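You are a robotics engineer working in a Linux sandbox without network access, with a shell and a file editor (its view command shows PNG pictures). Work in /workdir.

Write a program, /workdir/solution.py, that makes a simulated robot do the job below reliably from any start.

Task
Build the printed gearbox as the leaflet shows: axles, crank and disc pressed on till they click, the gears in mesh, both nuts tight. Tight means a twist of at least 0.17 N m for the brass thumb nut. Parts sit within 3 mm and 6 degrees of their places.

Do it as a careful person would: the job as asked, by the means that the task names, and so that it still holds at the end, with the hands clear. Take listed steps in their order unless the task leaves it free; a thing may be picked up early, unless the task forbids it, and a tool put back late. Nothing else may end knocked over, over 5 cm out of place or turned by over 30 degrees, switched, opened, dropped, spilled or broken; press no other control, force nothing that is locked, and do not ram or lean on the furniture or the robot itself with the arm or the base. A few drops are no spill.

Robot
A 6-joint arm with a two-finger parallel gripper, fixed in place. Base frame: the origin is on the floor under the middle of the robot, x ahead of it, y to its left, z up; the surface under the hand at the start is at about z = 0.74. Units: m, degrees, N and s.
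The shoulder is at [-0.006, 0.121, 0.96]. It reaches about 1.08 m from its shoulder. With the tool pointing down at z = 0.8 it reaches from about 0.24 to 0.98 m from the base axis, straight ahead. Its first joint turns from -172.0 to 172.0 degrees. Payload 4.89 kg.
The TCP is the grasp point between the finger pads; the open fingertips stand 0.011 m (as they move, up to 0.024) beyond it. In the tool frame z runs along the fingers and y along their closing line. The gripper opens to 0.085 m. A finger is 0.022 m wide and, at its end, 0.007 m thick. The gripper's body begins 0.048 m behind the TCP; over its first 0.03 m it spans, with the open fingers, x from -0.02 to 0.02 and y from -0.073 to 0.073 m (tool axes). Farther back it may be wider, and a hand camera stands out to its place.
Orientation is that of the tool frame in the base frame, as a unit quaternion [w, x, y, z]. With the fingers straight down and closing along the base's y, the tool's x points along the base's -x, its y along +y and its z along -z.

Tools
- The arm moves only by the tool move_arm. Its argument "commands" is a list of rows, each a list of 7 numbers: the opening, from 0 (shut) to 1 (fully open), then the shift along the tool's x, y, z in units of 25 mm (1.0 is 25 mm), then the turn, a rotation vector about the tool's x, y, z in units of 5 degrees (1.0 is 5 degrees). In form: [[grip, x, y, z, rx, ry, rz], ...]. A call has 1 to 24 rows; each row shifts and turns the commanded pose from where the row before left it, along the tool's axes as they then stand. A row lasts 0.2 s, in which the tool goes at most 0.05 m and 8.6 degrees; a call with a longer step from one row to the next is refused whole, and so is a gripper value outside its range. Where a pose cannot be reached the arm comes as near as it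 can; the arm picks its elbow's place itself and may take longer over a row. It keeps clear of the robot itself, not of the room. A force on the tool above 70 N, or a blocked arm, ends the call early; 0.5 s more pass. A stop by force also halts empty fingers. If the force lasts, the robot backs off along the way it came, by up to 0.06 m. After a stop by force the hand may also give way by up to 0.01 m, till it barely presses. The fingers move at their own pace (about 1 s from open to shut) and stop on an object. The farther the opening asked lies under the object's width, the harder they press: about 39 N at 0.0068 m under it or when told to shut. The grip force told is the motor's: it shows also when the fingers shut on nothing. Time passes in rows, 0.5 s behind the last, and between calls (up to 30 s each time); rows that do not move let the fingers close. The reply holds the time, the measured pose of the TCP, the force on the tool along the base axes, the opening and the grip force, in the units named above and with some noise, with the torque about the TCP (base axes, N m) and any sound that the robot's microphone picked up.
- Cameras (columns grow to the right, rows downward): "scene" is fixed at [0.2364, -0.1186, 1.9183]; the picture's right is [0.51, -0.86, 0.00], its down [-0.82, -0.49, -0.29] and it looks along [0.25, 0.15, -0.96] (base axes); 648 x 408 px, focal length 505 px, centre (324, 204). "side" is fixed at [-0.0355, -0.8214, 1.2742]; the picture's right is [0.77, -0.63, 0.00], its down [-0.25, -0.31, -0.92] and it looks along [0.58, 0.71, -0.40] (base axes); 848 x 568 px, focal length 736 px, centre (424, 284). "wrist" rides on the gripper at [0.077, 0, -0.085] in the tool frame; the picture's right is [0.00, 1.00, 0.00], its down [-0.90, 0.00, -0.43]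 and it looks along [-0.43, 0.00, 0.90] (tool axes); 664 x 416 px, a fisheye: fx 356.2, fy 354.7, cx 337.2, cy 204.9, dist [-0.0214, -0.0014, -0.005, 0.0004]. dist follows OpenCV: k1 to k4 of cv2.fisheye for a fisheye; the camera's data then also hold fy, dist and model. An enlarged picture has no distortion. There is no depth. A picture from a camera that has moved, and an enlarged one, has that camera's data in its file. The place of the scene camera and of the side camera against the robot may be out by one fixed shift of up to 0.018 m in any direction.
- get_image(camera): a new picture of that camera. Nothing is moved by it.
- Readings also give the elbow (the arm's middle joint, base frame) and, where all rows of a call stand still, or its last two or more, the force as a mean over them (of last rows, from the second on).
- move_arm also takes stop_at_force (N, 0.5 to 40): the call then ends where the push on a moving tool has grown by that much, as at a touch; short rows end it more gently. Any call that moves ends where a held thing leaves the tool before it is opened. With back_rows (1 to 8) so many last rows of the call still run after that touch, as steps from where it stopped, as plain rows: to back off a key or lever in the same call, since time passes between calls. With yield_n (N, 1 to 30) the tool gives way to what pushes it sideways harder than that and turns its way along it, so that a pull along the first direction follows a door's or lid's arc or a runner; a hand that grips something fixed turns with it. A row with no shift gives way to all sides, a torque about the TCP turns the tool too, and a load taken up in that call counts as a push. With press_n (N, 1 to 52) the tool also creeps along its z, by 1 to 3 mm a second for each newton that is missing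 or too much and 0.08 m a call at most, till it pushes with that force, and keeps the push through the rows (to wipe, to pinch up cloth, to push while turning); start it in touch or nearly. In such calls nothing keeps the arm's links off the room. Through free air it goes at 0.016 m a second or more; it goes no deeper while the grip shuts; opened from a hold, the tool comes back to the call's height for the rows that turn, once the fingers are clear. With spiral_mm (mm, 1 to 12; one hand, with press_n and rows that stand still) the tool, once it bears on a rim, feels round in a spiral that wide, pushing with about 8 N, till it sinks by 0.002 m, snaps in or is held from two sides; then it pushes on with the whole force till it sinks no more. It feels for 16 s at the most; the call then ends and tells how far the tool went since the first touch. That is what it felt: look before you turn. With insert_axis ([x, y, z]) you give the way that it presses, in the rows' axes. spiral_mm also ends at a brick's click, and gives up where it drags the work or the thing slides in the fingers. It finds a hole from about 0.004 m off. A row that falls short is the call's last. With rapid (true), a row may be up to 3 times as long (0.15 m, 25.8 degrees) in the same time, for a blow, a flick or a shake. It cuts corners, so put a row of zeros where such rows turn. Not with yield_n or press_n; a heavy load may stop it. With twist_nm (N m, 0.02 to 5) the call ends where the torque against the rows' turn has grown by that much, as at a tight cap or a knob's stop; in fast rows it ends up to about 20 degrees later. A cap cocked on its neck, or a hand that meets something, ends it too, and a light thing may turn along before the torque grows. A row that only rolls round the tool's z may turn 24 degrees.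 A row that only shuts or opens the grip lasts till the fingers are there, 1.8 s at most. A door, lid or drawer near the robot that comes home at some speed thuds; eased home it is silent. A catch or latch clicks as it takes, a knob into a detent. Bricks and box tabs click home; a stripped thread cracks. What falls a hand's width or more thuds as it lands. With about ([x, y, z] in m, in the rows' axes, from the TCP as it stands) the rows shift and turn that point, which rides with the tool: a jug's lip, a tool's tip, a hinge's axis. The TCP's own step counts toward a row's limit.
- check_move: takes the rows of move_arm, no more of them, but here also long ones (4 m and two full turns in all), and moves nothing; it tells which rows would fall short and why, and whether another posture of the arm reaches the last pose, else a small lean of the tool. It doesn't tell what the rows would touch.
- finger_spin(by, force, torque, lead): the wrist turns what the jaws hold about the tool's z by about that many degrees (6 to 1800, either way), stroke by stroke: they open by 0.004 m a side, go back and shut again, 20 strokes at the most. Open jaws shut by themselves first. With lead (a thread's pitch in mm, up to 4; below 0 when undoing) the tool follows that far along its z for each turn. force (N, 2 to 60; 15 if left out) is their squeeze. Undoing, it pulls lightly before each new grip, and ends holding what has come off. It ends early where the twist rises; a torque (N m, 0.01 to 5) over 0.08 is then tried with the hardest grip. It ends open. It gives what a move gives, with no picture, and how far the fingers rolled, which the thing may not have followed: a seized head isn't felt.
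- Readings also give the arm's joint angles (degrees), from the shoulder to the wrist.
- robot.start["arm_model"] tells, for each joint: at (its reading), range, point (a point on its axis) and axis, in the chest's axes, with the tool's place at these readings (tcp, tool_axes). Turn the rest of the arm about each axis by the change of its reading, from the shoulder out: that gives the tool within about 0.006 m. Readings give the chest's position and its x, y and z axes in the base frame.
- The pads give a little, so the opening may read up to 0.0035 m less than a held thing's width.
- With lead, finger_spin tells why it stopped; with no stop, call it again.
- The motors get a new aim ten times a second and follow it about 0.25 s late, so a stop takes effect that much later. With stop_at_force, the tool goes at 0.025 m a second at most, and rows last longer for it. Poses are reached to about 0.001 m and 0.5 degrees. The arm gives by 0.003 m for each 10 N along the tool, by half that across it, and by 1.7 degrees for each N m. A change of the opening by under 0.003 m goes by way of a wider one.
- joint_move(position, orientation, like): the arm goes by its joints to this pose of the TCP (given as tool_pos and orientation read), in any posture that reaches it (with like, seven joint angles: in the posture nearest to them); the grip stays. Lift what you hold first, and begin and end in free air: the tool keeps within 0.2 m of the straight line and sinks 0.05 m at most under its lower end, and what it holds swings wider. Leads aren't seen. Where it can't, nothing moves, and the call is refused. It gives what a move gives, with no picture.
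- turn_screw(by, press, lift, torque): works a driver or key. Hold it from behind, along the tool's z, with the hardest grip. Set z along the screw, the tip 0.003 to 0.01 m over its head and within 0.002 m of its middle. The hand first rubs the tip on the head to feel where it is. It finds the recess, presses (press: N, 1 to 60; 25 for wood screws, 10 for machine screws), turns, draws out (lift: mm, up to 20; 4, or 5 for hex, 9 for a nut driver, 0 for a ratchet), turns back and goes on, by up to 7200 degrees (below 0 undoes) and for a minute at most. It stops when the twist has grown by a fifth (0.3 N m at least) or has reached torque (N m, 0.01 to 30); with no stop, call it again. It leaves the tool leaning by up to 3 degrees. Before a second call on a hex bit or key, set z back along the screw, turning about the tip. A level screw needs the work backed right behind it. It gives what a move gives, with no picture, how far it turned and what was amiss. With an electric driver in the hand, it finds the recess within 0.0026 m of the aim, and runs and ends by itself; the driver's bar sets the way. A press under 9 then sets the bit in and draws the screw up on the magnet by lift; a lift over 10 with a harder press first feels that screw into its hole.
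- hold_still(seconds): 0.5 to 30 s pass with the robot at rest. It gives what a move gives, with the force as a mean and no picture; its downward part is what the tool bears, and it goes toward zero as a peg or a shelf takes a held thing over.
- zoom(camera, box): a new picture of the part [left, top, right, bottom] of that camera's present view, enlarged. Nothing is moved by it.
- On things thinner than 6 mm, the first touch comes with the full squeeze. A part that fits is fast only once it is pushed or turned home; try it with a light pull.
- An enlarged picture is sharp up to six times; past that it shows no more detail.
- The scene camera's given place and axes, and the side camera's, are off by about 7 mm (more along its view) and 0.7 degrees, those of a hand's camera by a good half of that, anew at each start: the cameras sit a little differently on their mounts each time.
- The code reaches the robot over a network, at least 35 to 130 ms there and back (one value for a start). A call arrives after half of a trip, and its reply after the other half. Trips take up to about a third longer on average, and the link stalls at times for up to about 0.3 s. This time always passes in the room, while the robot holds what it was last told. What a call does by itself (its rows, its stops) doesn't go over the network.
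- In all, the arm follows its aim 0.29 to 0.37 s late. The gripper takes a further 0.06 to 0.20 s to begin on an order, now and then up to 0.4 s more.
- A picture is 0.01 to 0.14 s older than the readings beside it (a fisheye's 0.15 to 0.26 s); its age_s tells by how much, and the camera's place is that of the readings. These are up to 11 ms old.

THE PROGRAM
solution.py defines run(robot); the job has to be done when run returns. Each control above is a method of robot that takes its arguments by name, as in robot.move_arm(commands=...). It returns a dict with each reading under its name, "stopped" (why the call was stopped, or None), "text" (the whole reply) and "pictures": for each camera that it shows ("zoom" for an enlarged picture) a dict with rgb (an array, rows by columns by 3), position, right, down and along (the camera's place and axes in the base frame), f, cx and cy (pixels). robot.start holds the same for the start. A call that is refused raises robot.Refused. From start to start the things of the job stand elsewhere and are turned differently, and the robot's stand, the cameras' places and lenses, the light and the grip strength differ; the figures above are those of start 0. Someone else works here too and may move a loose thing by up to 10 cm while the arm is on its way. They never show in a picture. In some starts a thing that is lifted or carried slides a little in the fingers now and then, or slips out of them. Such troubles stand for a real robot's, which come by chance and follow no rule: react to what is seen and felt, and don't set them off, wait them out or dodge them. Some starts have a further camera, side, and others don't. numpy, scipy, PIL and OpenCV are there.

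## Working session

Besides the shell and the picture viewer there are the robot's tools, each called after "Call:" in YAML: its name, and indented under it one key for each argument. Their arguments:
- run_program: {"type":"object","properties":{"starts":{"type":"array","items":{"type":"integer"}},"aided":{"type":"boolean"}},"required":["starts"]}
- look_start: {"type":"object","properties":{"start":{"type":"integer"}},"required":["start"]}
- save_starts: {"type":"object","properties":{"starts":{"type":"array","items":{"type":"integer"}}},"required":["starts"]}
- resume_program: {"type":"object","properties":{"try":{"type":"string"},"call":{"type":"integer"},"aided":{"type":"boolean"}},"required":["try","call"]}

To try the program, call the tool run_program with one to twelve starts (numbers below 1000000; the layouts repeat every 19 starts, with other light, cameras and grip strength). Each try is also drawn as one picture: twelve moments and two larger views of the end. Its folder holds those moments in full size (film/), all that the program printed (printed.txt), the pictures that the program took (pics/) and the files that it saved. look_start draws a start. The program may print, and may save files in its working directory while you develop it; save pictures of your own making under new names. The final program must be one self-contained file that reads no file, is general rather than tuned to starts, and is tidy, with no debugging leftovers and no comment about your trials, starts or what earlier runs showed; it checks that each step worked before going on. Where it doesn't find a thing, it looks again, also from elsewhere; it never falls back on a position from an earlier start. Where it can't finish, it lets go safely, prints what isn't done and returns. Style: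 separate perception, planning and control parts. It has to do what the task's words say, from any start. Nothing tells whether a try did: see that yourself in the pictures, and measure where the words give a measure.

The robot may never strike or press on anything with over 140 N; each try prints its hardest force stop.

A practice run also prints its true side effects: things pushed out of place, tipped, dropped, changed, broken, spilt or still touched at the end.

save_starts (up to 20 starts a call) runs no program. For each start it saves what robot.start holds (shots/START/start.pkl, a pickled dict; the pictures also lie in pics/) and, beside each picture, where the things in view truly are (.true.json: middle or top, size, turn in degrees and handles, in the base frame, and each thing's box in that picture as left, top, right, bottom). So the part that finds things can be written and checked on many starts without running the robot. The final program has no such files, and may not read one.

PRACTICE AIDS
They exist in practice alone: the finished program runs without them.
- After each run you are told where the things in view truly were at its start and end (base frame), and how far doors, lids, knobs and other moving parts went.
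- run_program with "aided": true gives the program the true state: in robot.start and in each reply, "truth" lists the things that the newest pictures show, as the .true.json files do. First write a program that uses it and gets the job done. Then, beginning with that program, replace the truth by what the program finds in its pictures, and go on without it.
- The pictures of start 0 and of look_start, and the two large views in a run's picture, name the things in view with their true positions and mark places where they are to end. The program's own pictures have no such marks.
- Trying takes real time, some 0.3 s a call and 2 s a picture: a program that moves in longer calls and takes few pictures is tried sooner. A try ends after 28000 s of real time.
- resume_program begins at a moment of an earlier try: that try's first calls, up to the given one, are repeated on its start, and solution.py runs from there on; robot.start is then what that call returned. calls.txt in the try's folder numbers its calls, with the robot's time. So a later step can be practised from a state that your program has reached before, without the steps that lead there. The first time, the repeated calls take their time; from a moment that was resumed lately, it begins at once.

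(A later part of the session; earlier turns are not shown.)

```bash
cd /workdir && cat src/b_models.py src/c_view.py
```

```text
# ======================================================================== the parts and the fixtures (mm)

def bore(radius, height):
    return [(cylinder(radius), height, 1), (cylinder(radius), 0, -1)]


def sleeve(name, colour, height, hole):
    return Model(name, colour, [cylinder(9, 0, height, bevels=(0.5, 0.5))], bore(hole, height), tips=(90,))


def double_gear(colour):
    faces = [(cylinder(9.7), 18, 1), (cylinder(23.4), 9, 1), (cylinder(23.4), 0, -1)]
    return Model(f"{colour} gear", colour, [Cog(26, 0, 9), Cog(12, 9, 18)], bore(4.3, 18) + faces, 180, (147, 180))


def gear_with_tube(name, colour, teeth, wheel, height, tip):
    solids = [Cog(teeth, 0, wheel), cylinder(8.9, wheel, height, bevels=(0, 0.9))]
    return Model(name, colour, solids, bore(4.2, height), 360 / teeth, (tip,))


PITCH, STUD, DECK = 38.8, 104.2, 22
AXLE_X = [(k - 1.5) * PITCH for k in range(4)]

BASE = Model("base", "black",
             [block(119, 39.5, 0, 8), block(116, 33, 8, DECK)]
             + [cylinder(3, DECK, 90, (x, 0), bevels=(0, 1)) for x in (-STUD, STUD)],
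             [(cylinder(4.2, centre=(x, 0)), DECK, 1) for x in AXLE_X] + [(block(30, 5.5, centre=(-75, -26)), DECK, 1)], 360)
AXLE = Model("axle", "steel", [cylinder(4, 0, 70, bevels=(1.4, 1.4))], bore(2.8, 70), tips=(90,))
SHORT = sleeve("short spacer", "white", 9, 4.4)
MEDIUM = sleeve("medium spacer", "yellow", 18, 4.4)
LONG = sleeve("long spacer", "purple", 27, 4.4)
PILLAR = sleeve("pillar", "black", 46, 3.5)
NUT = Model("thumb nut", "yellow", [cylinder(12.3, 0, 11.5)], bore(3.4, 11.5), tips=(90,))
PINION = gear_with_tube("pinion", "orange", 12, 18, 66, 96)
BLUE, GREEN = double_gear("blue"), double_gear("green")
RED = gear_with_tube("output gear", "red", 26, 9, 39, 122)
BAR = Model("bridge bar", "teal", [block(116, 15, 0, 8)],
            [(cylinder(radius, centre=(side * x, 0)), z, facing) for x, radius in ((STUD, 3.75), (58.2, 9.75), (19.4, 4.65))
             for side in (-1, 1) for z, facing in ((8, 1), (0, -1))], 180)
CRANK = Model("crank", "orange", [cylinder(13, 0, 15), block(28.4, 7.7, 15, 21, (4.8, 0)), cylinder(7.7, 15, 21, (33.2, 0)),
                                  cylinder(6, 21, 40, (33.2, 0), bevels=(0, 1.3))], [], 360)
DISC = Model("disc", "red", [cylinder(13, 0, 15), cylinder(26, 15, 24)], tips=(49, 180))
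PARTS = (BAR, RED, DISC, PINION, CRANK, BLUE, GREEN, LONG, MEDIUM, NUT, SHORT, PILLAR, AXLE)


def tray(name, *fittings):
    rims = [block(2.5, 144, 6, 11, (x, 0)) for x in (-107, 107)] + [block(109.5, 2.5, 6, 11, (0, y)) for y in (-141.5, 141.5)]
    return Model(name, "grey", [block(109.5, 144, 0, 6), *rims, *fittings], period=360)


AXLE_TRAY = tray("axle tray", block(11, 105, 6, 21.5, (68, 0)), *(cylinder(3, 6, 18, (0, y)) for y in (50, 100)))
BAR_TRAY = tray("bar tray", *(block(20, 4, 6, 18, (85, y)) for y in (-81, 81)))
LEAFLET = Model("leaflet", "cream", [block(151, 213, -3, 0, (151, 0))], [(block(24, 74.5, centre=(46, -122.5)), 0, 1)], 360)
LEANING_BACK = frame(axes=rotation((0, -60, 0)))
BAR_REST = 12 * MM    # the height of the blocks on which the bar lies in its tray
RACK_PLACES = [(68, y, 6) for y in (-90, -30, 30, 90)]


# ======================================================================== the hand (mm, tool frame)

WIDEST = 85 * MM


def fingertip(gap):
    """How far beyond the TCP the fingertips stand at an opening."""
    link = 57.15 * MM
    return 24 * MM - link + np.sqrt(link ** 2 - (gap / 2 - 6 * MM) ** 2)


@lru_cache(maxsize=None)
def hand_model(gap_mm):
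    inner, tip = gap_mm / 2, fingertip(gap_mm * MM) / MM
    solids = [block(20, 45, -90, -62), cylinder(42, -190, -85)]
    for side in (-1, 1):
        for half_x, near, far, low, high in ((11, inner, inner + 7, tip - 38, tip),
                                             (8, inner + 7, inner + 13, tip - 38, tip - 6),
                                             (20, inner + 1, inner + 16, tip - 60, tip - 38),
                                             (14, inner + 16, inner + 32, tip - 60, tip - 43),
                                             (20, min(inner, inner / 2 + 4), max(inner + 32, 62), -95, tip - 58)):
            solids.append(block(half_x, (far - near) / 2, low, high, (0, side * (near + far) / 2)))
    return Model("hand", "black", solids)


HOUSING = Model("camera and its bracket", "black", [block(20, 20, -122, -78, (82, 0)), block(16, 8, -135, -105, (52, 0)),
                                                    block(14, 26, -135, -88, (-50, 0)), cylinder(46, -200, -150)])


# ======================================================================== perception

CAMERA_ON_TOOL = frame((0.0768, 0, -0.0844), axes=np.array([[0, -0.9026, -0.4305], [1, 0, 0], [0, -0.4305, 0.9026]]))
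BENCH_TOP = ((-0.48, 0.33), (-0.33, 0.92))  # its extent along x and y of the bench frame
LIKELY, SURE = 0.4, 0.7                    # matches at which a part counts as seen
HUES = {"red": (-15, 11), "orange": (11, 32), "yellow": (32, 70), "green": (100, 160), "teal": (170, 202),
        "blue": (203, 240), "purple": (245, 300)}


def mount_error(numbers):
    return frame(numbers[:3], axes=rotation(numbers[3:]))


class View:
    """A picture with its camera; `blockers` are things that may hide what is looked for."""

    def __init__(self, picture, mount=np.eye(4), blockers=()):
        self.rgb = picture["rgb"]
        left, _, right = np.linalg.svd(np.array([picture["right"], picture["down"], picture["along"]], float).T)
        self.stated = frame(picture["position"], axes=left @ right)
        self.focal = np.array([picture["f"], picture.get("fy", picture["f"])])
        self.centre = np.array([picture["cx"], picture["cy"]]) - 0.5
        self.fisheye = picture.get("dist")
        self.size = np.array(self.rgb.shape[1::-1])
        self.blockers = list(blockers)
        self.contrasts = {}
        self.remount(mount)

    def remount(self, mount):
        self.pose = self.stated @ mount
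        self.eye = self.pose[:3, 3]

    def bend(self, angle):
        square, (first, second, third, fourth) = angle * angle, self.fisheye
        return angle * (1 + square * (first + square * (second + square * (third + square * fourth))))

    def project(self, points):
        local = (points - self.eye) @ self.pose[:3, :3]
        if self.fisheye is None:
            scale = 1 / np.maximum(local[..., 2], 1e-4)
        else:
            across = np.sqrt(local[..., 0] ** 2 + local[..., 1] ** 2) + 1e-9
            scale = self.bend(np.minimum(np.arctan2(across, local[..., 2]), 1.5)) / across
        return local[..., :2] * scale[..., None] * self.focal + self.centre

    def at_height(self, pixels, z):
        """Where the rays through the pixels meet the level z."""
        flat = (np.asarray(pixels, float) - self.centre) / self.focal
        if self.fisheye is not None:
            bent = length(flat)[..., None] + 1e-9
            angles = np.linspace(0, 1.4, 200)
            flat = flat / bent * np.tan(np.interp(bent, self.bend(angles), angles))
        rays = np.concatenate([flat, np.ones_like(flat[..., :1])], -1) @ self.pose[:3, :3].T
        return self.eye + rays * (z - self.eye[2]) / np.minimum(rays[..., 2:], -1e-3)

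    def pixel(self, point):
        """The length that one pixel covers at a point."""
        return length(point - self.eye) / self.focal[0]

    def shows(self, points):
        """Which of the points lie in the picture with no blocker before them."""
        pixels = self.project(points)
        shown = ((pixels > 3) & (pixels < self.size - 4)).all(-1)
        for blocker in self.blockers:
            if shown.any():
                shown[shown] = ~blocker.hides(points[shown], self.eye)
        return shown

    @cached_property
    def balanced(self):
        """The picture with its colour cast taken out."""
        image = cv2.GaussianBlur(self.rgb.astype(np.float32), (0, 0), 0.8)
        some = image[::6, ::6].reshape(-1, 3) + 1
        grey = some[(some.min(1) > 0.78 * some.max(1)) & (some.min(1) > 35)]
        cast = np.median(grey / grey.mean(1, keepdims=True), axis=0) if len(grey) > 50 else np.ones(3)
        return image / cast.astype(np.float32)

    @cached_property
    def features(self):
        """Brightness and two colour differences, all free of the exposure."""
        red, green, blue = cv2.split(self.balanced)
        level = (red + green + blue) / 3 + 20
        return cv2.merge([np.log(level), (red - green) / level, ((red + green) / 2 - blue) / level])

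    @cached_property
    def colours(self):
        """A mask for each colour; white and black are what stands out from the grey around it."""
        hue, saturation, value = cv2.split(cv2.cvtColor(self.balanced / 255, cv2.COLOR_RGB2HSV))
        vivid = (saturation > 0.22) & (value > 0.1)
        masks = {name: vivid & ((hue - first) % 360 < last - first) for name, (first, last) in HUES.items()}
        level, shrink = self.features[..., 0], 180 / self.focal[0]
        around = cv2.medianBlur((cv2.resize(level, None, fx=shrink, fy=shrink) * 40).astype(np.uint8), 31)
        lighter = level - cv2.resize(around.astype(np.float32) / 40, level.shape[::-1])
        return {**masks, "white": ~vivid & ((lighter > 0.08) | (self.rgb.min(2) > 245)), "black": ~vivid & (lighter < -0.2),
                "steel": ~vivid & (abs(lighter) > 0.12)}

    def patches(self, colour):
        """The pixels of each patch of a colour, both as it is and with its thin parts cut off."""
        found = []
        for width in (2, round(self.focal[0] / 50)):
            brush = cv2.getStructuringElement(cv2.MORPH_ELLIPSE, (width, width))
            mask = cv2.morphologyEx(self.colours[colour].astype(np.uint8), cv2.MORPH_OPEN, brush)
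            _, labels, boxes, _ = cv2.connectedComponentsWithStats(mask)
            found += [np.argwhere(labels[top:top + high, left:left + wide] == label)[:, ::-1] + (left, top)
                      for label, (left, top, wide, high, area) in enumerate(boxes) if label and area >= 20]
        return found

    def sample(self, image, pixels):
        return cv2.remap(image, pixels.astype(np.float32), None, cv2.INTER_LINEAR, borderMode=cv2.BORDER_REPLICATE)

    def contrast(self, level):
        """Edge strength (0 to 1) in eight directions, in a picture reduced by 2 ** level."""
        if level not in self.contrasts:
            image = self.features
            for _ in range(level):
                image = cv2.pyrDown(image)
            across, down = cv2.Sobel(image, -1, 1, 0) / 4, cv2.Sobel(image, -1, 0, 1) / 4
            xx, xy, yy = (across * across).sum(2), (across * down).sum(2), (down * down).sum(2)
            strength = np.sqrt(xx + yy)
            strength /= strength + 0.08
            angle = np.arctan2(2 * xy, xx - yy)
            self.contrasts[level] = np.stack([strength * np.maximum(np.cos(angle - k * np.pi / 4), 0) for k in range(8)])
        return self.contrasts[level]

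    def edges(self, thing):
        """The edges of a thing that show: points, their pixels, normals in the picture and weights."""
        points, tangents, weights = thing.model.edges(apply(inverse(thing.pose), self.eye))
        points, tangents = apply(thing.pose, points), tangents @ thing.pose[:3, :3].T
        shown = self.shows(points) & ~thing.hides(points, self.eye)
        points, pixels = points[shown], self.project(points[shown])
        along = self.project(points + tangents[shown] * 1e-4) - pixels
        normals = along[:, ::-1] * [1, -1] / (length(along)[:, None] + 1e-12)
        return points, pixels, normals, weights[shown]

    def nearest_edges(self, pixels, normals, reach):
        """For each pixel, the offset along its normal to the likeliest edge within reach, and its contrast."""
        steps = np.arange(-np.ceil(reach) - 1.5, np.ceil(reach) + 1.6, 0.5)
        profile = self.sample(self.features, pixels[:, None] + normals[:, None] * steps[:, None])
        slope = length(profile[:, 4:] - profile[:, :-4])
        before, peak, after = slope[:, :-2], slope[:, 1:-1], slope[:, 2:]
        steps = steps[3:-3]
        merit = np.where((peak >= before) & (peak >= after), peak, 0)
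        best = (merit / (merit + 0.15) * np.exp(-0.7 * (steps / reach) ** 2)).argmax(1)
        pick = np.arange(len(best)), best
        curve = np.minimum(before[pick] - 2 * peak[pick] + after[pick], -1e-6)
        return steps[best] + 0.25 * np.clip((before[pick] - after[pick]) / curve, -2, 2), merit[pick]


def certainty(contrast):
    return np.clip((contrast - 0.015) / 0.05, 0, 1)


def sweep(views, thing, offsets, step):
    """How well the thing's edges meet edges in the pictures when it is shifted by each offset."""
    total, weight = np.zeros(len(offsets)), 1e-9
    for view in views:
        points, pixels, normals, weights = view.edges(thing)
        if len(points) < 8:
            continue
        some = np.unique(np.linspace(0, len(points) - 1, 80).astype(int))
        level = int(np.clip(np.round(np.log2(step / view.pixel(points[len(points) // 2]) / 1.2)), 0, 4))
        contrast = view.contrast(level)
        planes = np.round(np.arctan2(normals[some, 1], normals[some, 0]) * 8 / np.pi).astype(int) % 8
        where = np.round(view.project(points[some] + offsets[:, None]) / 2 ** level).astype(int)
        columns, rows = where[..., 0].clip(0, contrast.shape[2] - 1), where[..., 1].clip(0, contrast.shape[1] - 1)
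        total += contrast[planes, rows, columns] @ weights[some] * len(points) / len(some)
        weight += weights.sum()
    return total / weight


def grid(reach, step, axes=((1, 0, 0), (0, 1, 0))):
    """Offsets that fill a disc in the plane of two axes."""
    run = np.arange(-np.ceil(reach / step), np.ceil(reach / step) + 0.5) * step
    flat = np.stack(np.meshgrid(run, run), -1).reshape(-1, 2)
    return flat[length(flat) <= reach + step / 2] @ np.array(axes, float)


def search(views, things, offsets, step):
    """The best of several trial poses, each shifted by all the offsets."""
    best = None
    for thing in things:
        scores = sweep(views, thing, offsets, step)
        if best is None or scores.max() > best.match:
            best = Thing(thing.model, shifted(thing.pose, offsets[scores.argmax()]), scores.max())
    return best


def refine(views, thing, freedom, reach=2 * MM, axes=np.eye(3)):
    """Fits a thing to the edges near it. `freedom` gives the expected shift (mm) and turn about `axes`."""
    scale = np.array(freedom, float) * np.r_[[MM] * 3, [np.pi / 180] * 3]
    moved = np.zeros(6)
    for share in (1, 1, 0.6, 0.4, 0.25, 0.15, 0.15):
        rows, errors, weights, widths = [np.zeros((0, 6))], [[]], [[]], [[]]
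        for view in views:
            points, pixels, normals, weight = view.edges(thing)
            if len(points) < 4:
                continue
            span = max(2.0, reach * share / view.pixel(thing.middle))
            offset, contrast = view.nearest_edges(pixels, normals, span)
            pull = np.stack([((view.project(points + axis * 1e-5) - pixels) * normals).sum(1) for axis in axes.T], 1) * 1e5
            rows.append(np.hstack([pull, np.cross((points - thing.middle) @ axes, pull)]) * scale)
            errors.append(offset)
            weights.append(weight * certainty(contrast) * 0.3)
            widths.append(np.full(len(offset), span / 2.5))
        rows, errors, weights, widths = map(np.concatenate, (rows, errors, weights, widths))
        step = np.zeros(6)
        for _ in range(4):
            trust = weights / (1 + ((errors - rows @ step) / widths) ** 2) / widths ** 2
            step = np.linalg.solve(rows.T @ (rows * trust[:, None]) + np.eye(6), rows.T @ (errors * trust) - moved)
        moved += step
        step *= scale
        thing = thing.at(shifted(turned(thing.pose, axes @ np.degrees(step[3:]), thing.middle), axes @ step[:3]))
    thing.match = agreement(views, thing)
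    return thing


def agreement(views, thing, slack=0.35 * MM):
    """The share of the thing's visible edges that the pictures show in their places."""
    met, total = 0.0, 3.0
    for view in views:
        _, pixels, normals, weights = view.edges(thing)
        if len(pixels):
            span = max(1.2, slack / view.pixel(thing.middle))
            offset, contrast = view.nearest_edges(pixels, normals, span)
            _, lengthwise = view.nearest_edges(pixels, normals[:, ::-1] * [1, -1], 0.5)
            met += (weights * certainty(contrast) * (abs(offset) <= span) * (contrast > lengthwise)).sum()
            total += weights.sum()
    return met / total


def calibrate(views, base):
    """The error of the camera's mount, and the base, from pictures of the base taken from many sides."""
    def assume(numbers):
        for view in views:
            view.remount(mount_error(numbers[4:]))
        return base.at(frame(numbers[:3], numbers[3]))

    def misses(numbers):
        pose = assume(numbers).pose
        return np.concatenate([((view.project(apply(pose, points)) - pixels) * normals).sum(1) * weights
                               for view, (points, pixels, normals, weights) in zip(views, seen)]
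                              + [numbers[4:7] / (5 * MM), numbers[7:] / 0.4])

    numbers = np.r_[base.position, base.yaw, np.zeros(6)]
    trials = [base.at(frame(base.position, base.yaw + turn)) for turn in (-1.5, 0, 1.5)]
    for stage, reach in enumerate((1.5, 2, 1.5, 1, 0.6, 0.6)):
        common, seen = assume(numbers), []
        for view in views:
            guess = common
            if stage == 0:
                guess = refine([view], search([view], trials, grid(12 * MM, MM), MM), (2, 2, 6, 0, 0, 1))
            points, pixels, normals, weights = view.edges(guess)
            offsets, contrast = view.nearest_edges(pixels, normals, max(2.0, reach * MM / view.pixel(guess.middle)))
            seen.append((apply(inverse(guess.pose), points), pixels + normals * offsets[:, None], normals,
                         (weights > 0.5) * certainty(contrast)))
        numbers = least_squares(misses, numbers, loss="cauchy", f_scale=0.6 * reach,
                                x_scale=[MM] * 3 + [0.1] + [MM] * 3 + [0.1] * 3).x
    base = assume(numbers)
    base.match = agreement(views, base)
    return mount_error(numbers[4:]), base
```

```bash
cd /workdir && cat src/d_find.py src/e_arm.py
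```

```text
def colouring(view, thing):
    """The share of a thing's outline that is filled with its colour."""
    outline = np.zeros(view.rgb.shape[:2], np.uint8)
    for solid in thing.model.solids:
        hull = cv2.convexHull(view.project(apply(thing.pose, solid.surface(20 * MM))).round().astype(np.int32))
        cv2.fillConvexPoly(outline, hull, 1)
    return view.colours[thing.model.colour][outline > 0].sum() / (outline.sum() + 1)


def best_views(views, point, count=3):
    """The views that show a point, the sharpest first."""
    return sorted((view for view in views if view.shows(point[None])[0]), key=lambda view: view.pixel(point))[:count]


def find_bench(view, table):
    """The bench's frame, told by the bridge bar: x points away from the robot. None if the bar does not show whole."""
    for pixels in view.patches(BAR.colour):
        points = view.at_height(pixels, table + 0.025)[:, :2]
        (x, y), sides, angle = cv2.minAreaRect(points.astype(np.float32))
        if 0.21 < max(sides) < 0.26 and 0.02 < min(sides) < 0.06:
            yaw = angle + 90 * (sides[0] > sides[1])
            return frame((x, y, table), heading((x, y)) + wrap(yaw - heading((x, y)), 180))
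    return None


def find_fixture(views, guess, reach, rise=0):
    """A large thing within reach of where it is expected, and up to some millimetres higher or lower."""
    near = sorted(views, key=lambda view: length(view.eye - guess.middle))[:4]
    for turns, reach, step in ((range(-8, 9, 2), reach, 4 * MM), (np.arange(-3, 3.1, 0.5), 12 * MM, 1.5 * MM)):
        trials = [guess.at(turned(guess.pose, UP * turn, guess.position)) for turn in turns]
        guess = search(near, trials, grid(reach, step), step)
    return refine(near, guess, (2, 2, rise, 0, 0, 1), (2 + rise) * MM)


def brightness(views, points):
    """The middle brightness of each point among the views that show it."""
    flat = points.reshape(-1, 3)
    levels = [np.ma.array(view.sample(view.features, view.project(points))[..., 0].ravel(), mask=~view.shows(flat))
              for view in views]
    levels = np.ma.median(np.ma.array(levels), axis=0)
    return levels.filled(np.ma.median(levels)).reshape(points.shape[:2])


def find_base(views, bench):
    """The base is the darkest oblong on the bench; its label tells its ends apart."""
    cell = 5 * MM
    xs, ys = (np.arange(low, high, cell) for low, high in BENCH_TOP)
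    points = apply(bench, np.stack(np.meshgrid(xs, ys, [DECK * MM]), -1)[:, :, 0])
    plan = brightness(views, points).astype(np.float32)
    window = np.stack(np.meshgrid(*[np.arange(-28, 29) * cell] * 2, [0]), -1)[:, :, 0]
    yaws, responses = np.arange(0, 180, 4), []
    for yaw in yaws:
        local = apply(frame(yaw=-yaw), window)
        strips = [block(116, half, centre=(0, y)).distance(local) < 0 for half, y in ((33, 0), (8, 52), (8, -52))]
        deck, *sides = (cv2.filter2D(plan, -1, strip / strip.sum(), borderType=cv2.BORDER_REPLICATE) for strip in strips)
        responses.append(np.minimum(*sides) - deck)
    responses, fits = np.array(responses), []
    for _ in range(4):
        turn, row, column = np.unravel_index(responses.argmax(), responses.shape)
        place = points[row, column]
        responses[:, length(points - place) < 0.08] = 0
        guess = Thing(BASE, frame(place - UP * DECK * MM, heading(bench[:3, 0]) + yaws[turn]))
        fits.append(find_fixture(views, guess, 0.02, rise=4))
    base = max(fits, key=lambda fit: fit.match)
    label = np.array([[(x, -26, DECK) for x in range(-100, -49, 5)]]) * MM
    ends = [base.at(base.pose @ frame(yaw=turn)) for turn in (0, 180)]
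    return max(ends, key=lambda end: brightness(views, apply(end.pose, label)).mean())


def resting(model, tip, yaw, point):
    """A part tipped and turned so, lying or standing with its bulk over a point of a surface."""
    axes = rotation(UP * yaw) @ rotation((0, tip, 0))
    cloud = model.cloud @ axes.T
    return Thing(model, frame(point - np.r_[cloud[:, :2].mean(0), cloud[:, 2].min()], axes=axes))


def find_spin(views, thing):
    """A toothed part turned about its axis till its teeth meet those in the pictures."""
    trials = [thing.at(thing.pose @ frame(yaw=turn)) for turn in np.arange(0, thing.model.period, 1.5)]
    return search(views, trials, np.zeros((1, 3)), 0.3 * MM)


def fit_part(views, model, tip, point):
    """The best fit of a part that rests near a point; its match counts both edges and colour."""
    toothed = isinstance(model.solids[0], Cog)
    step = 1.5 * MM if model.radius < 0.03 else 3 * MM
    if tip % 180 == 0 and (toothed or not model.period):
        yaws = (0, 3.5, 7, 10.5) if toothed else (0,)
    else:
        yaws = np.arange(0, 360, np.degrees(2.5 * step / max(model.radius, model.height / 2)))
    trials = [resting(model, tip, yaw, point) for yaw in yaws]
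    part = search(views, trials, grid(10 * MM + model.radius / 4, step), step)
    freedom = (2, 2, 0, 0, 0, 5 if len(yaws) > 1 else 0)
    part = refine(views, part, freedom)
    if toothed and part.match > 0.25:
        part = refine(views, find_spin(views[:2], part), freedom, MM)
    part.match *= min(1.0, max(colouring(view, part) for view in views) / (0.35 if model is SHORT else 0.6))
    return part


def distinct(fits):
    """The best of the fits, without those that claim the room of a better one."""
    kept = []
    for fit in sorted(fits, key=lambda fit: -fit.match):
        near = [other for other in kept if length(other.middle - fit.middle) < 0.2]
        if all(length(other.middle - fit.middle) > 7 * MM and other.distance(fit.cloud).min() > -1.5 * MM for other in near):
            kept.append(fit)
    return kept


class Bench:
    """What stands where: the fixtures, the base with the parts fitted to it, and the loose parts."""

    def __init__(self, pose):
        self.pose, self.trays, self.base, self.fitted, self.loose = pose, [], None, [], []
        self.leaflet = Thing(LEAFLET, pose @ frame((0.095, 0.28, 0)) @ LEANING_BACK)

    @property
    def table(self):
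        return self.pose[2, 3]

    @property
    def assembly(self):
        return [part.at(self.base.pose @ part.pose) for part in self.fitted]

    @property
    def fixed(self):
        return [self.leaflet, *self.trays, *[self.base] * (self.base is not None), *self.assembly]

    def find_fixtures(self, views):
        self.leaflet = find_fixture(views, Thing(LEAFLET, self.pose @ frame((0.095, 0.28, 0)) @ LEANING_BACK), 0.13)
        self.trays = [find_fixture(views, Thing(model, self.pose @ frame(place)), 0.06)
                      for model, place in ((AXLE_TRAY, (-0.082, 0.59, 0)), (BAR_TRAY, (-0.082, 0, 0)))]

    def support(self, point):
        """The point of the table, a tray or the base's deck that lies under a point."""
        floors = [(tray, tray.model.solids[0]) for tray in self.trays] + [(self.base, BASE.solids[1])]
        heights = [floor.high for thing, floor in floors if floor.distance(apply(inverse(thing.pose), point)) < 0]
        return np.r_[point[:2], self.table + max(heights, default=0.0)]

    def holds(self, point):
        low, high = np.array(BENCH_TOP).T
        local = apply(inverse(self.pose), point)[:2]
        return (local > low).all() and (local < high).all()

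    def spots(self, views, model, tip):
        """Points at which patches of the part's colour and size show, those seen most often first."""
        found, size = [], 2 * model.radius * max(model.height, min(model.radius, 0.03))
        height = resting(model, tip, 0, np.zeros(3)).cloud[:, 2].mean()
        for view in views:
            for pixels in view.patches(model.colour) + (view.patches("black") if model is SHORT else []):
                ground = self.support(view.at_height(pixels.mean(0), self.table + height))
                point = view.at_height(pixels.mean(0), ground[2] + height)
                if (0.15 < len(pixels) * view.pixel(point) ** 2 / size < 4 and length(point - view.eye) < 0.55
                        and self.holds(point) and view.shows(point[None])[0]):
                    found.append(point)
        found, spots = np.reshape(found, (-1, 3)), []
        while len(found):
            near = length(found[:, None] - found) < 8 * MM + model.radius / 4
            group = near[near.sum(1).argmax()]
            spots.append(found[group].mean(0))
            found = found[~group]
        return spots

    def racked_axles(self, views):
        for place in RACK_PLACES:
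            axle = Thing(AXLE, self.trays[0].pose @ frame(np.array(place) * MM))
            near = best_views(views, apply(axle.pose, UP * AXLE.height))
            if near:
                yield refine(near, search(near, [axle], grid(4 * MM, MM), MM), (1, 1, 0, 0, 0, 0))

    def find_parts(self, views, counts, within=lambda point: True):
        """The loose parts that the views show; the search for a kind ends when so many of it are sure."""
        fits = [axle for axle in self.racked_axles(views) if within(axle.position)] if counts.get(AXLE) else []
        models = [model for model in PARTS if counts.get(model)]
        for model, tip in [(model, 0) for model in models] + [(model, tip) for model in models for tip in model.tips]:
            for point in list(filter(within, self.spots(views, model, tip)))[:10 if tip else 80]:
                sure = distinct(fit for fit in fits if fit.match > SURE)
                if sum(fit.model is model for fit in sure) >= counts[model]:
                    break
                near, ground = best_views(views, point), self.support(point)
                if near and all(fit.distance(point)[0] > 3 * MM for fit in sure):
                    fits += [fit_part(near, model, tip, ground + UP * rise) for rise in ((0, BAR_REST) if model is BAR else (0,))]
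        return distinct(fit for fit in fits if fit.match > LIKELY)


# ======================================================================== planning

def hand_axes(yaw, pitch=0.0):
    """Tool axes that point down, leaning by `pitch` about the closing line; the camera looks towards `yaw`."""
    return rotation(UP * yaw) @ np.diag([-1.0, 1.0, -1.0]) @ rotation((0, pitch, 0))


@dataclass
class Posture:
    swivel: float       # the first joint
    roll: float         # the last joint
    stretch: float      # the share of its full length that the arm spans
    reach: float        # the distance of the wrist from the first joint's axis
    skew: float         # how far the tool leans out of the arm's plane
    wrist: np.ndarray   # the middles of the three wrist joints

    def possible(self, slack=0.0):
        return (0.185 < self.stretch < 0.982 + 0.006 * slack and self.reach > 0.2 and abs(self.roll) < 170 + 2 * slack
                and abs(self.swivel) < 165 and abs(self.skew) < 60)


class Kinematics:
    """Closed-form postures of the arm, with the elbow up as it starts."""

    def __init__(self, start):
        model = start["arm_model"]
        points, side = np.array(model["point"]), np.array(model["axis"][1])
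        self.origin = points[0] + start["chest position"]
        offsets = (points - points[0]) @ side
        flat = points - offsets[:, None] * side
        self.upper_arm, self.forearm = length(flat[3] - flat[1]), length(flat[4] - flat[3])
        self.offset, self.wrist_width = offsets[6], offsets[6] - offsets[4]
        self.wrist_length, self.hand_length = length(flat[6] - flat[5]) / np.sqrt(2), length(model["tcp"] - points[6])
        self.hand_length += self.wrist_length

    def posture(self, pose):
        along = pose[:3, 2]
        outer = pose[:3, 3] - along * self.hand_length
        away = outer - self.origin
        swivel = heading(away) - np.degrees(np.arcsin(min(1.0, self.offset / (length(away[:2]) + 1e-9))))
        side = direction(swivel + 90)
        link = np.cross(side, along)
        link /= length(link) + 1e-9
        middle = outer + link * self.wrist_length
        roll = np.degrees(np.arctan2(np.cross(link, pose[:3, 0]) @ along, link @ pose[:3, 0]))
        inner = middle - side * self.wrist_width
        stretch = length(middle - side * self.offset - self.origin) / (self.upper_arm + self.forearm)
        skew = np.degrees(np.arcsin(side @ along))
        return Posture(swivel, roll, stretch, length(away[:2]), skew, np.array([outer, middle, inner]))

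    def blend(self, start, goal, step=45 * MM):
        """Poses on the way to the goal: round the first joint, with the last one turning evenly within its range."""
        first, last = self.posture(start), self.posture(goal)
        spin = (last.swivel - last.roll) - (first.swivel - first.roll)
        lean = rotation_vector((rotation(UP * spin) @ start[:3, :3]).T @ goal[:3, :3])
        ends = np.array([(heading(away), length(away[:2]), away[2]) for away in np.array([start, goal])[:, :3, 3] - self.origin])

        def between(share):
            angle, radius, z = ends[0] + (ends[1] - ends[0]) * share
            pose = frame(self.origin + direction(angle) * radius + UP * z,
                         axes=rotation(UP * spin * share) @ start[:3, :3] @ rotation(lean * share))
            return pose @ frame(yaw=first.roll + (last.roll - first.roll) * share - self.posture(pose).roll)

        count = 1
        while True:
            poses = [between(share) for share in np.linspace(0, 1, count + 1)]
            steps = [inverse(before) @ after for before, after in zip(poses, poses[1:])]
            excess = max(max(length(one[:3, 3]) / step, length(rotation_vector(one)) / 8) for one in steps)
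            if excess <= 1.001:
                return poses[1:]
            count = int(np.ceil(count * excess))

    def drawn_in(self, pose, by=0.0):
        """The pose brought nearer to the robot by at least so much, and till it is within reach."""
        inward = -direction(heading(pose[:3, 3] - self.origin))
        pose = shifted(pose, inward * np.clip(self.posture(pose).reach - 0.35, 0, by))
        while self.posture(pose).stretch > 0.982 and self.posture(pose).reach > 0.35:
            pose = shifted(pose, inward * 5 * MM)
        return pose


class Space:
    """The things that the hand has to keep clear of."""

    def __init__(self, kinematics, table, things):
        self.kinematics, self.table, self.things = kinematics, table, things
        self.points = np.vstack([thing.cloud for thing in things] + [np.zeros((0, 3))])

    def keep_near(self, point, reach):
        self.points = self.points[length(self.points - point) < reach]

    def room(self, pose, gap, load=None, above=-np.inf):
        """The least distance of the hand, the wrist and a load from the table and from what stands `above` a level."""
        hand, wrist = hand_model(round(gap / MM)), self.kinematics.posture(pose).wrist
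        points = self.points[self.points[:, 2] > above]
        local = apply(inverse(pose), points)
        near = local[(abs(local[:, :2]) < (0.13, 0.11)).all(1) & (local[:, 2] < 0.05) & (local[:, 2] > -0.22)]
        high = points[points[:, 2] > wrist[:, 2].min() - 0.09]
        gaps = [hand.distance(near), HOUSING.distance(near) - 3 * MM, length(high[:, None] - wrist).ravel() - 0.07]
        if above < self.table:
            corners = apply(pose, np.vstack([hand.corners, HOUSING.corners]))
            gaps += [corners[:, 2] - self.table, wrist[:, 2] - 0.07 - self.table]
        if load is not None:
            near = local[length(local - load.middle) < load.model.radius + load.model.height + 0.02]
            gaps.append(load.model.distance(apply(inverse(load.pose), near)))
        return np.concatenate(gaps + [[0.03]]).min()

    def level_to_pass(self, start, goal, width):
        """The top of the highest thing, the leaflet aside, near the way between two poses."""
        track = np.array([pose[:2, 3] for pose in [start, *self.kinematics.blend(start, goal)]])
        tops = [self.table]
        for thing in self.things:
            if thing.model is not LEAFLET and length(track - thing.middle[:2]).min() < thing.model.radius + width:
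                tops.append(thing.cloud[:, 2].max())
        return max(tops)

    def route(self, start, goal, gap, load=None, step=45 * MM):
        """Poses that lead up, over everything and down to the goal; None if there is no clear way."""
        corners = hand_model(round(gap / MM)).corners
        if load is not None:
            corners = np.vstack([corners, load.cloud])
        level = self.level_to_pass(start, goal, 0.12 if load is None else 0.08 + load.model.radius) + 0.02

        def raised(pose, extra, inward):
            lack = level + extra - apply(pose, corners)[:, 2].min()
            return self.kinematics.drawn_in(shifted(pose, UP * max(0, lack)), inward)

        for extra, inward in ((0, 0), (0.04, 0), (0, 0.1), (0.05, 0.2), (0.1, 0.3), (0.1, 0.5)):
            stops = [start, raised(start, extra, 0), raised(start, extra, inward), raised(goal, extra, inward),
                     raised(goal, extra, 0), goal]
            poses = [pose for here, there in zip(stops, stops[1:]) if not np.allclose(here, there)
                     for pose in self.kinematics.blend(here, there, step)]
            least = min(8 * MM, self.room(start, gap, load) - MM, self.room(goal, gap, load) - MM)
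            if all(self.kinematics.posture(pose).possible(slack=2) and self.room(pose, gap, load) > least for pose in poses):
                return poses
        return None

    def lookout(self, target, distance, yaw, pitch=0.0, roll=0.0, bearing=25.0):
        """The pose from which the camera has the target at a distance, `bearing` degrees off the tool's z."""
        axes = hand_axes(yaw, pitch) @ rotation((roll, 0, 0))
        sight = rotation((0, -bearing, 0)) @ UP * distance
        return frame(target - axes @ (CAMERA_ON_TOOL[:3, 3] + sight), axes=axes)

    def free(self, pose, gap=WIDEST):
        return self.kinematics.posture(pose).possible() and self.room(pose, gap) > 20 * MM

    def viewpoints(self, target, distance, yaw, bearing=25.0, blockers=()):
        """Free poses with a clear sight of the target, those nearest to the wish first."""
        choices = product((1, 1.25, 1.55, 2), range(-180, 180, 20), (0, -10, 10, -20, 20, -30, 30))
        for far, turn, pitch in sorted(choices, key=lambda c: c[0] * 3 + abs(c[1]) / 60 + abs(c[2]) / 14):
            pose = self.lookout(target, distance * far, yaw + turn, pitch, bearing=bearing)
            eye = apply(pose, CAMERA_ON_TOOL[:3, 3])
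            if self.free(pose) and not any(thing.hides(target[None], eye)[0] for thing in blockers):
                yield pose
```

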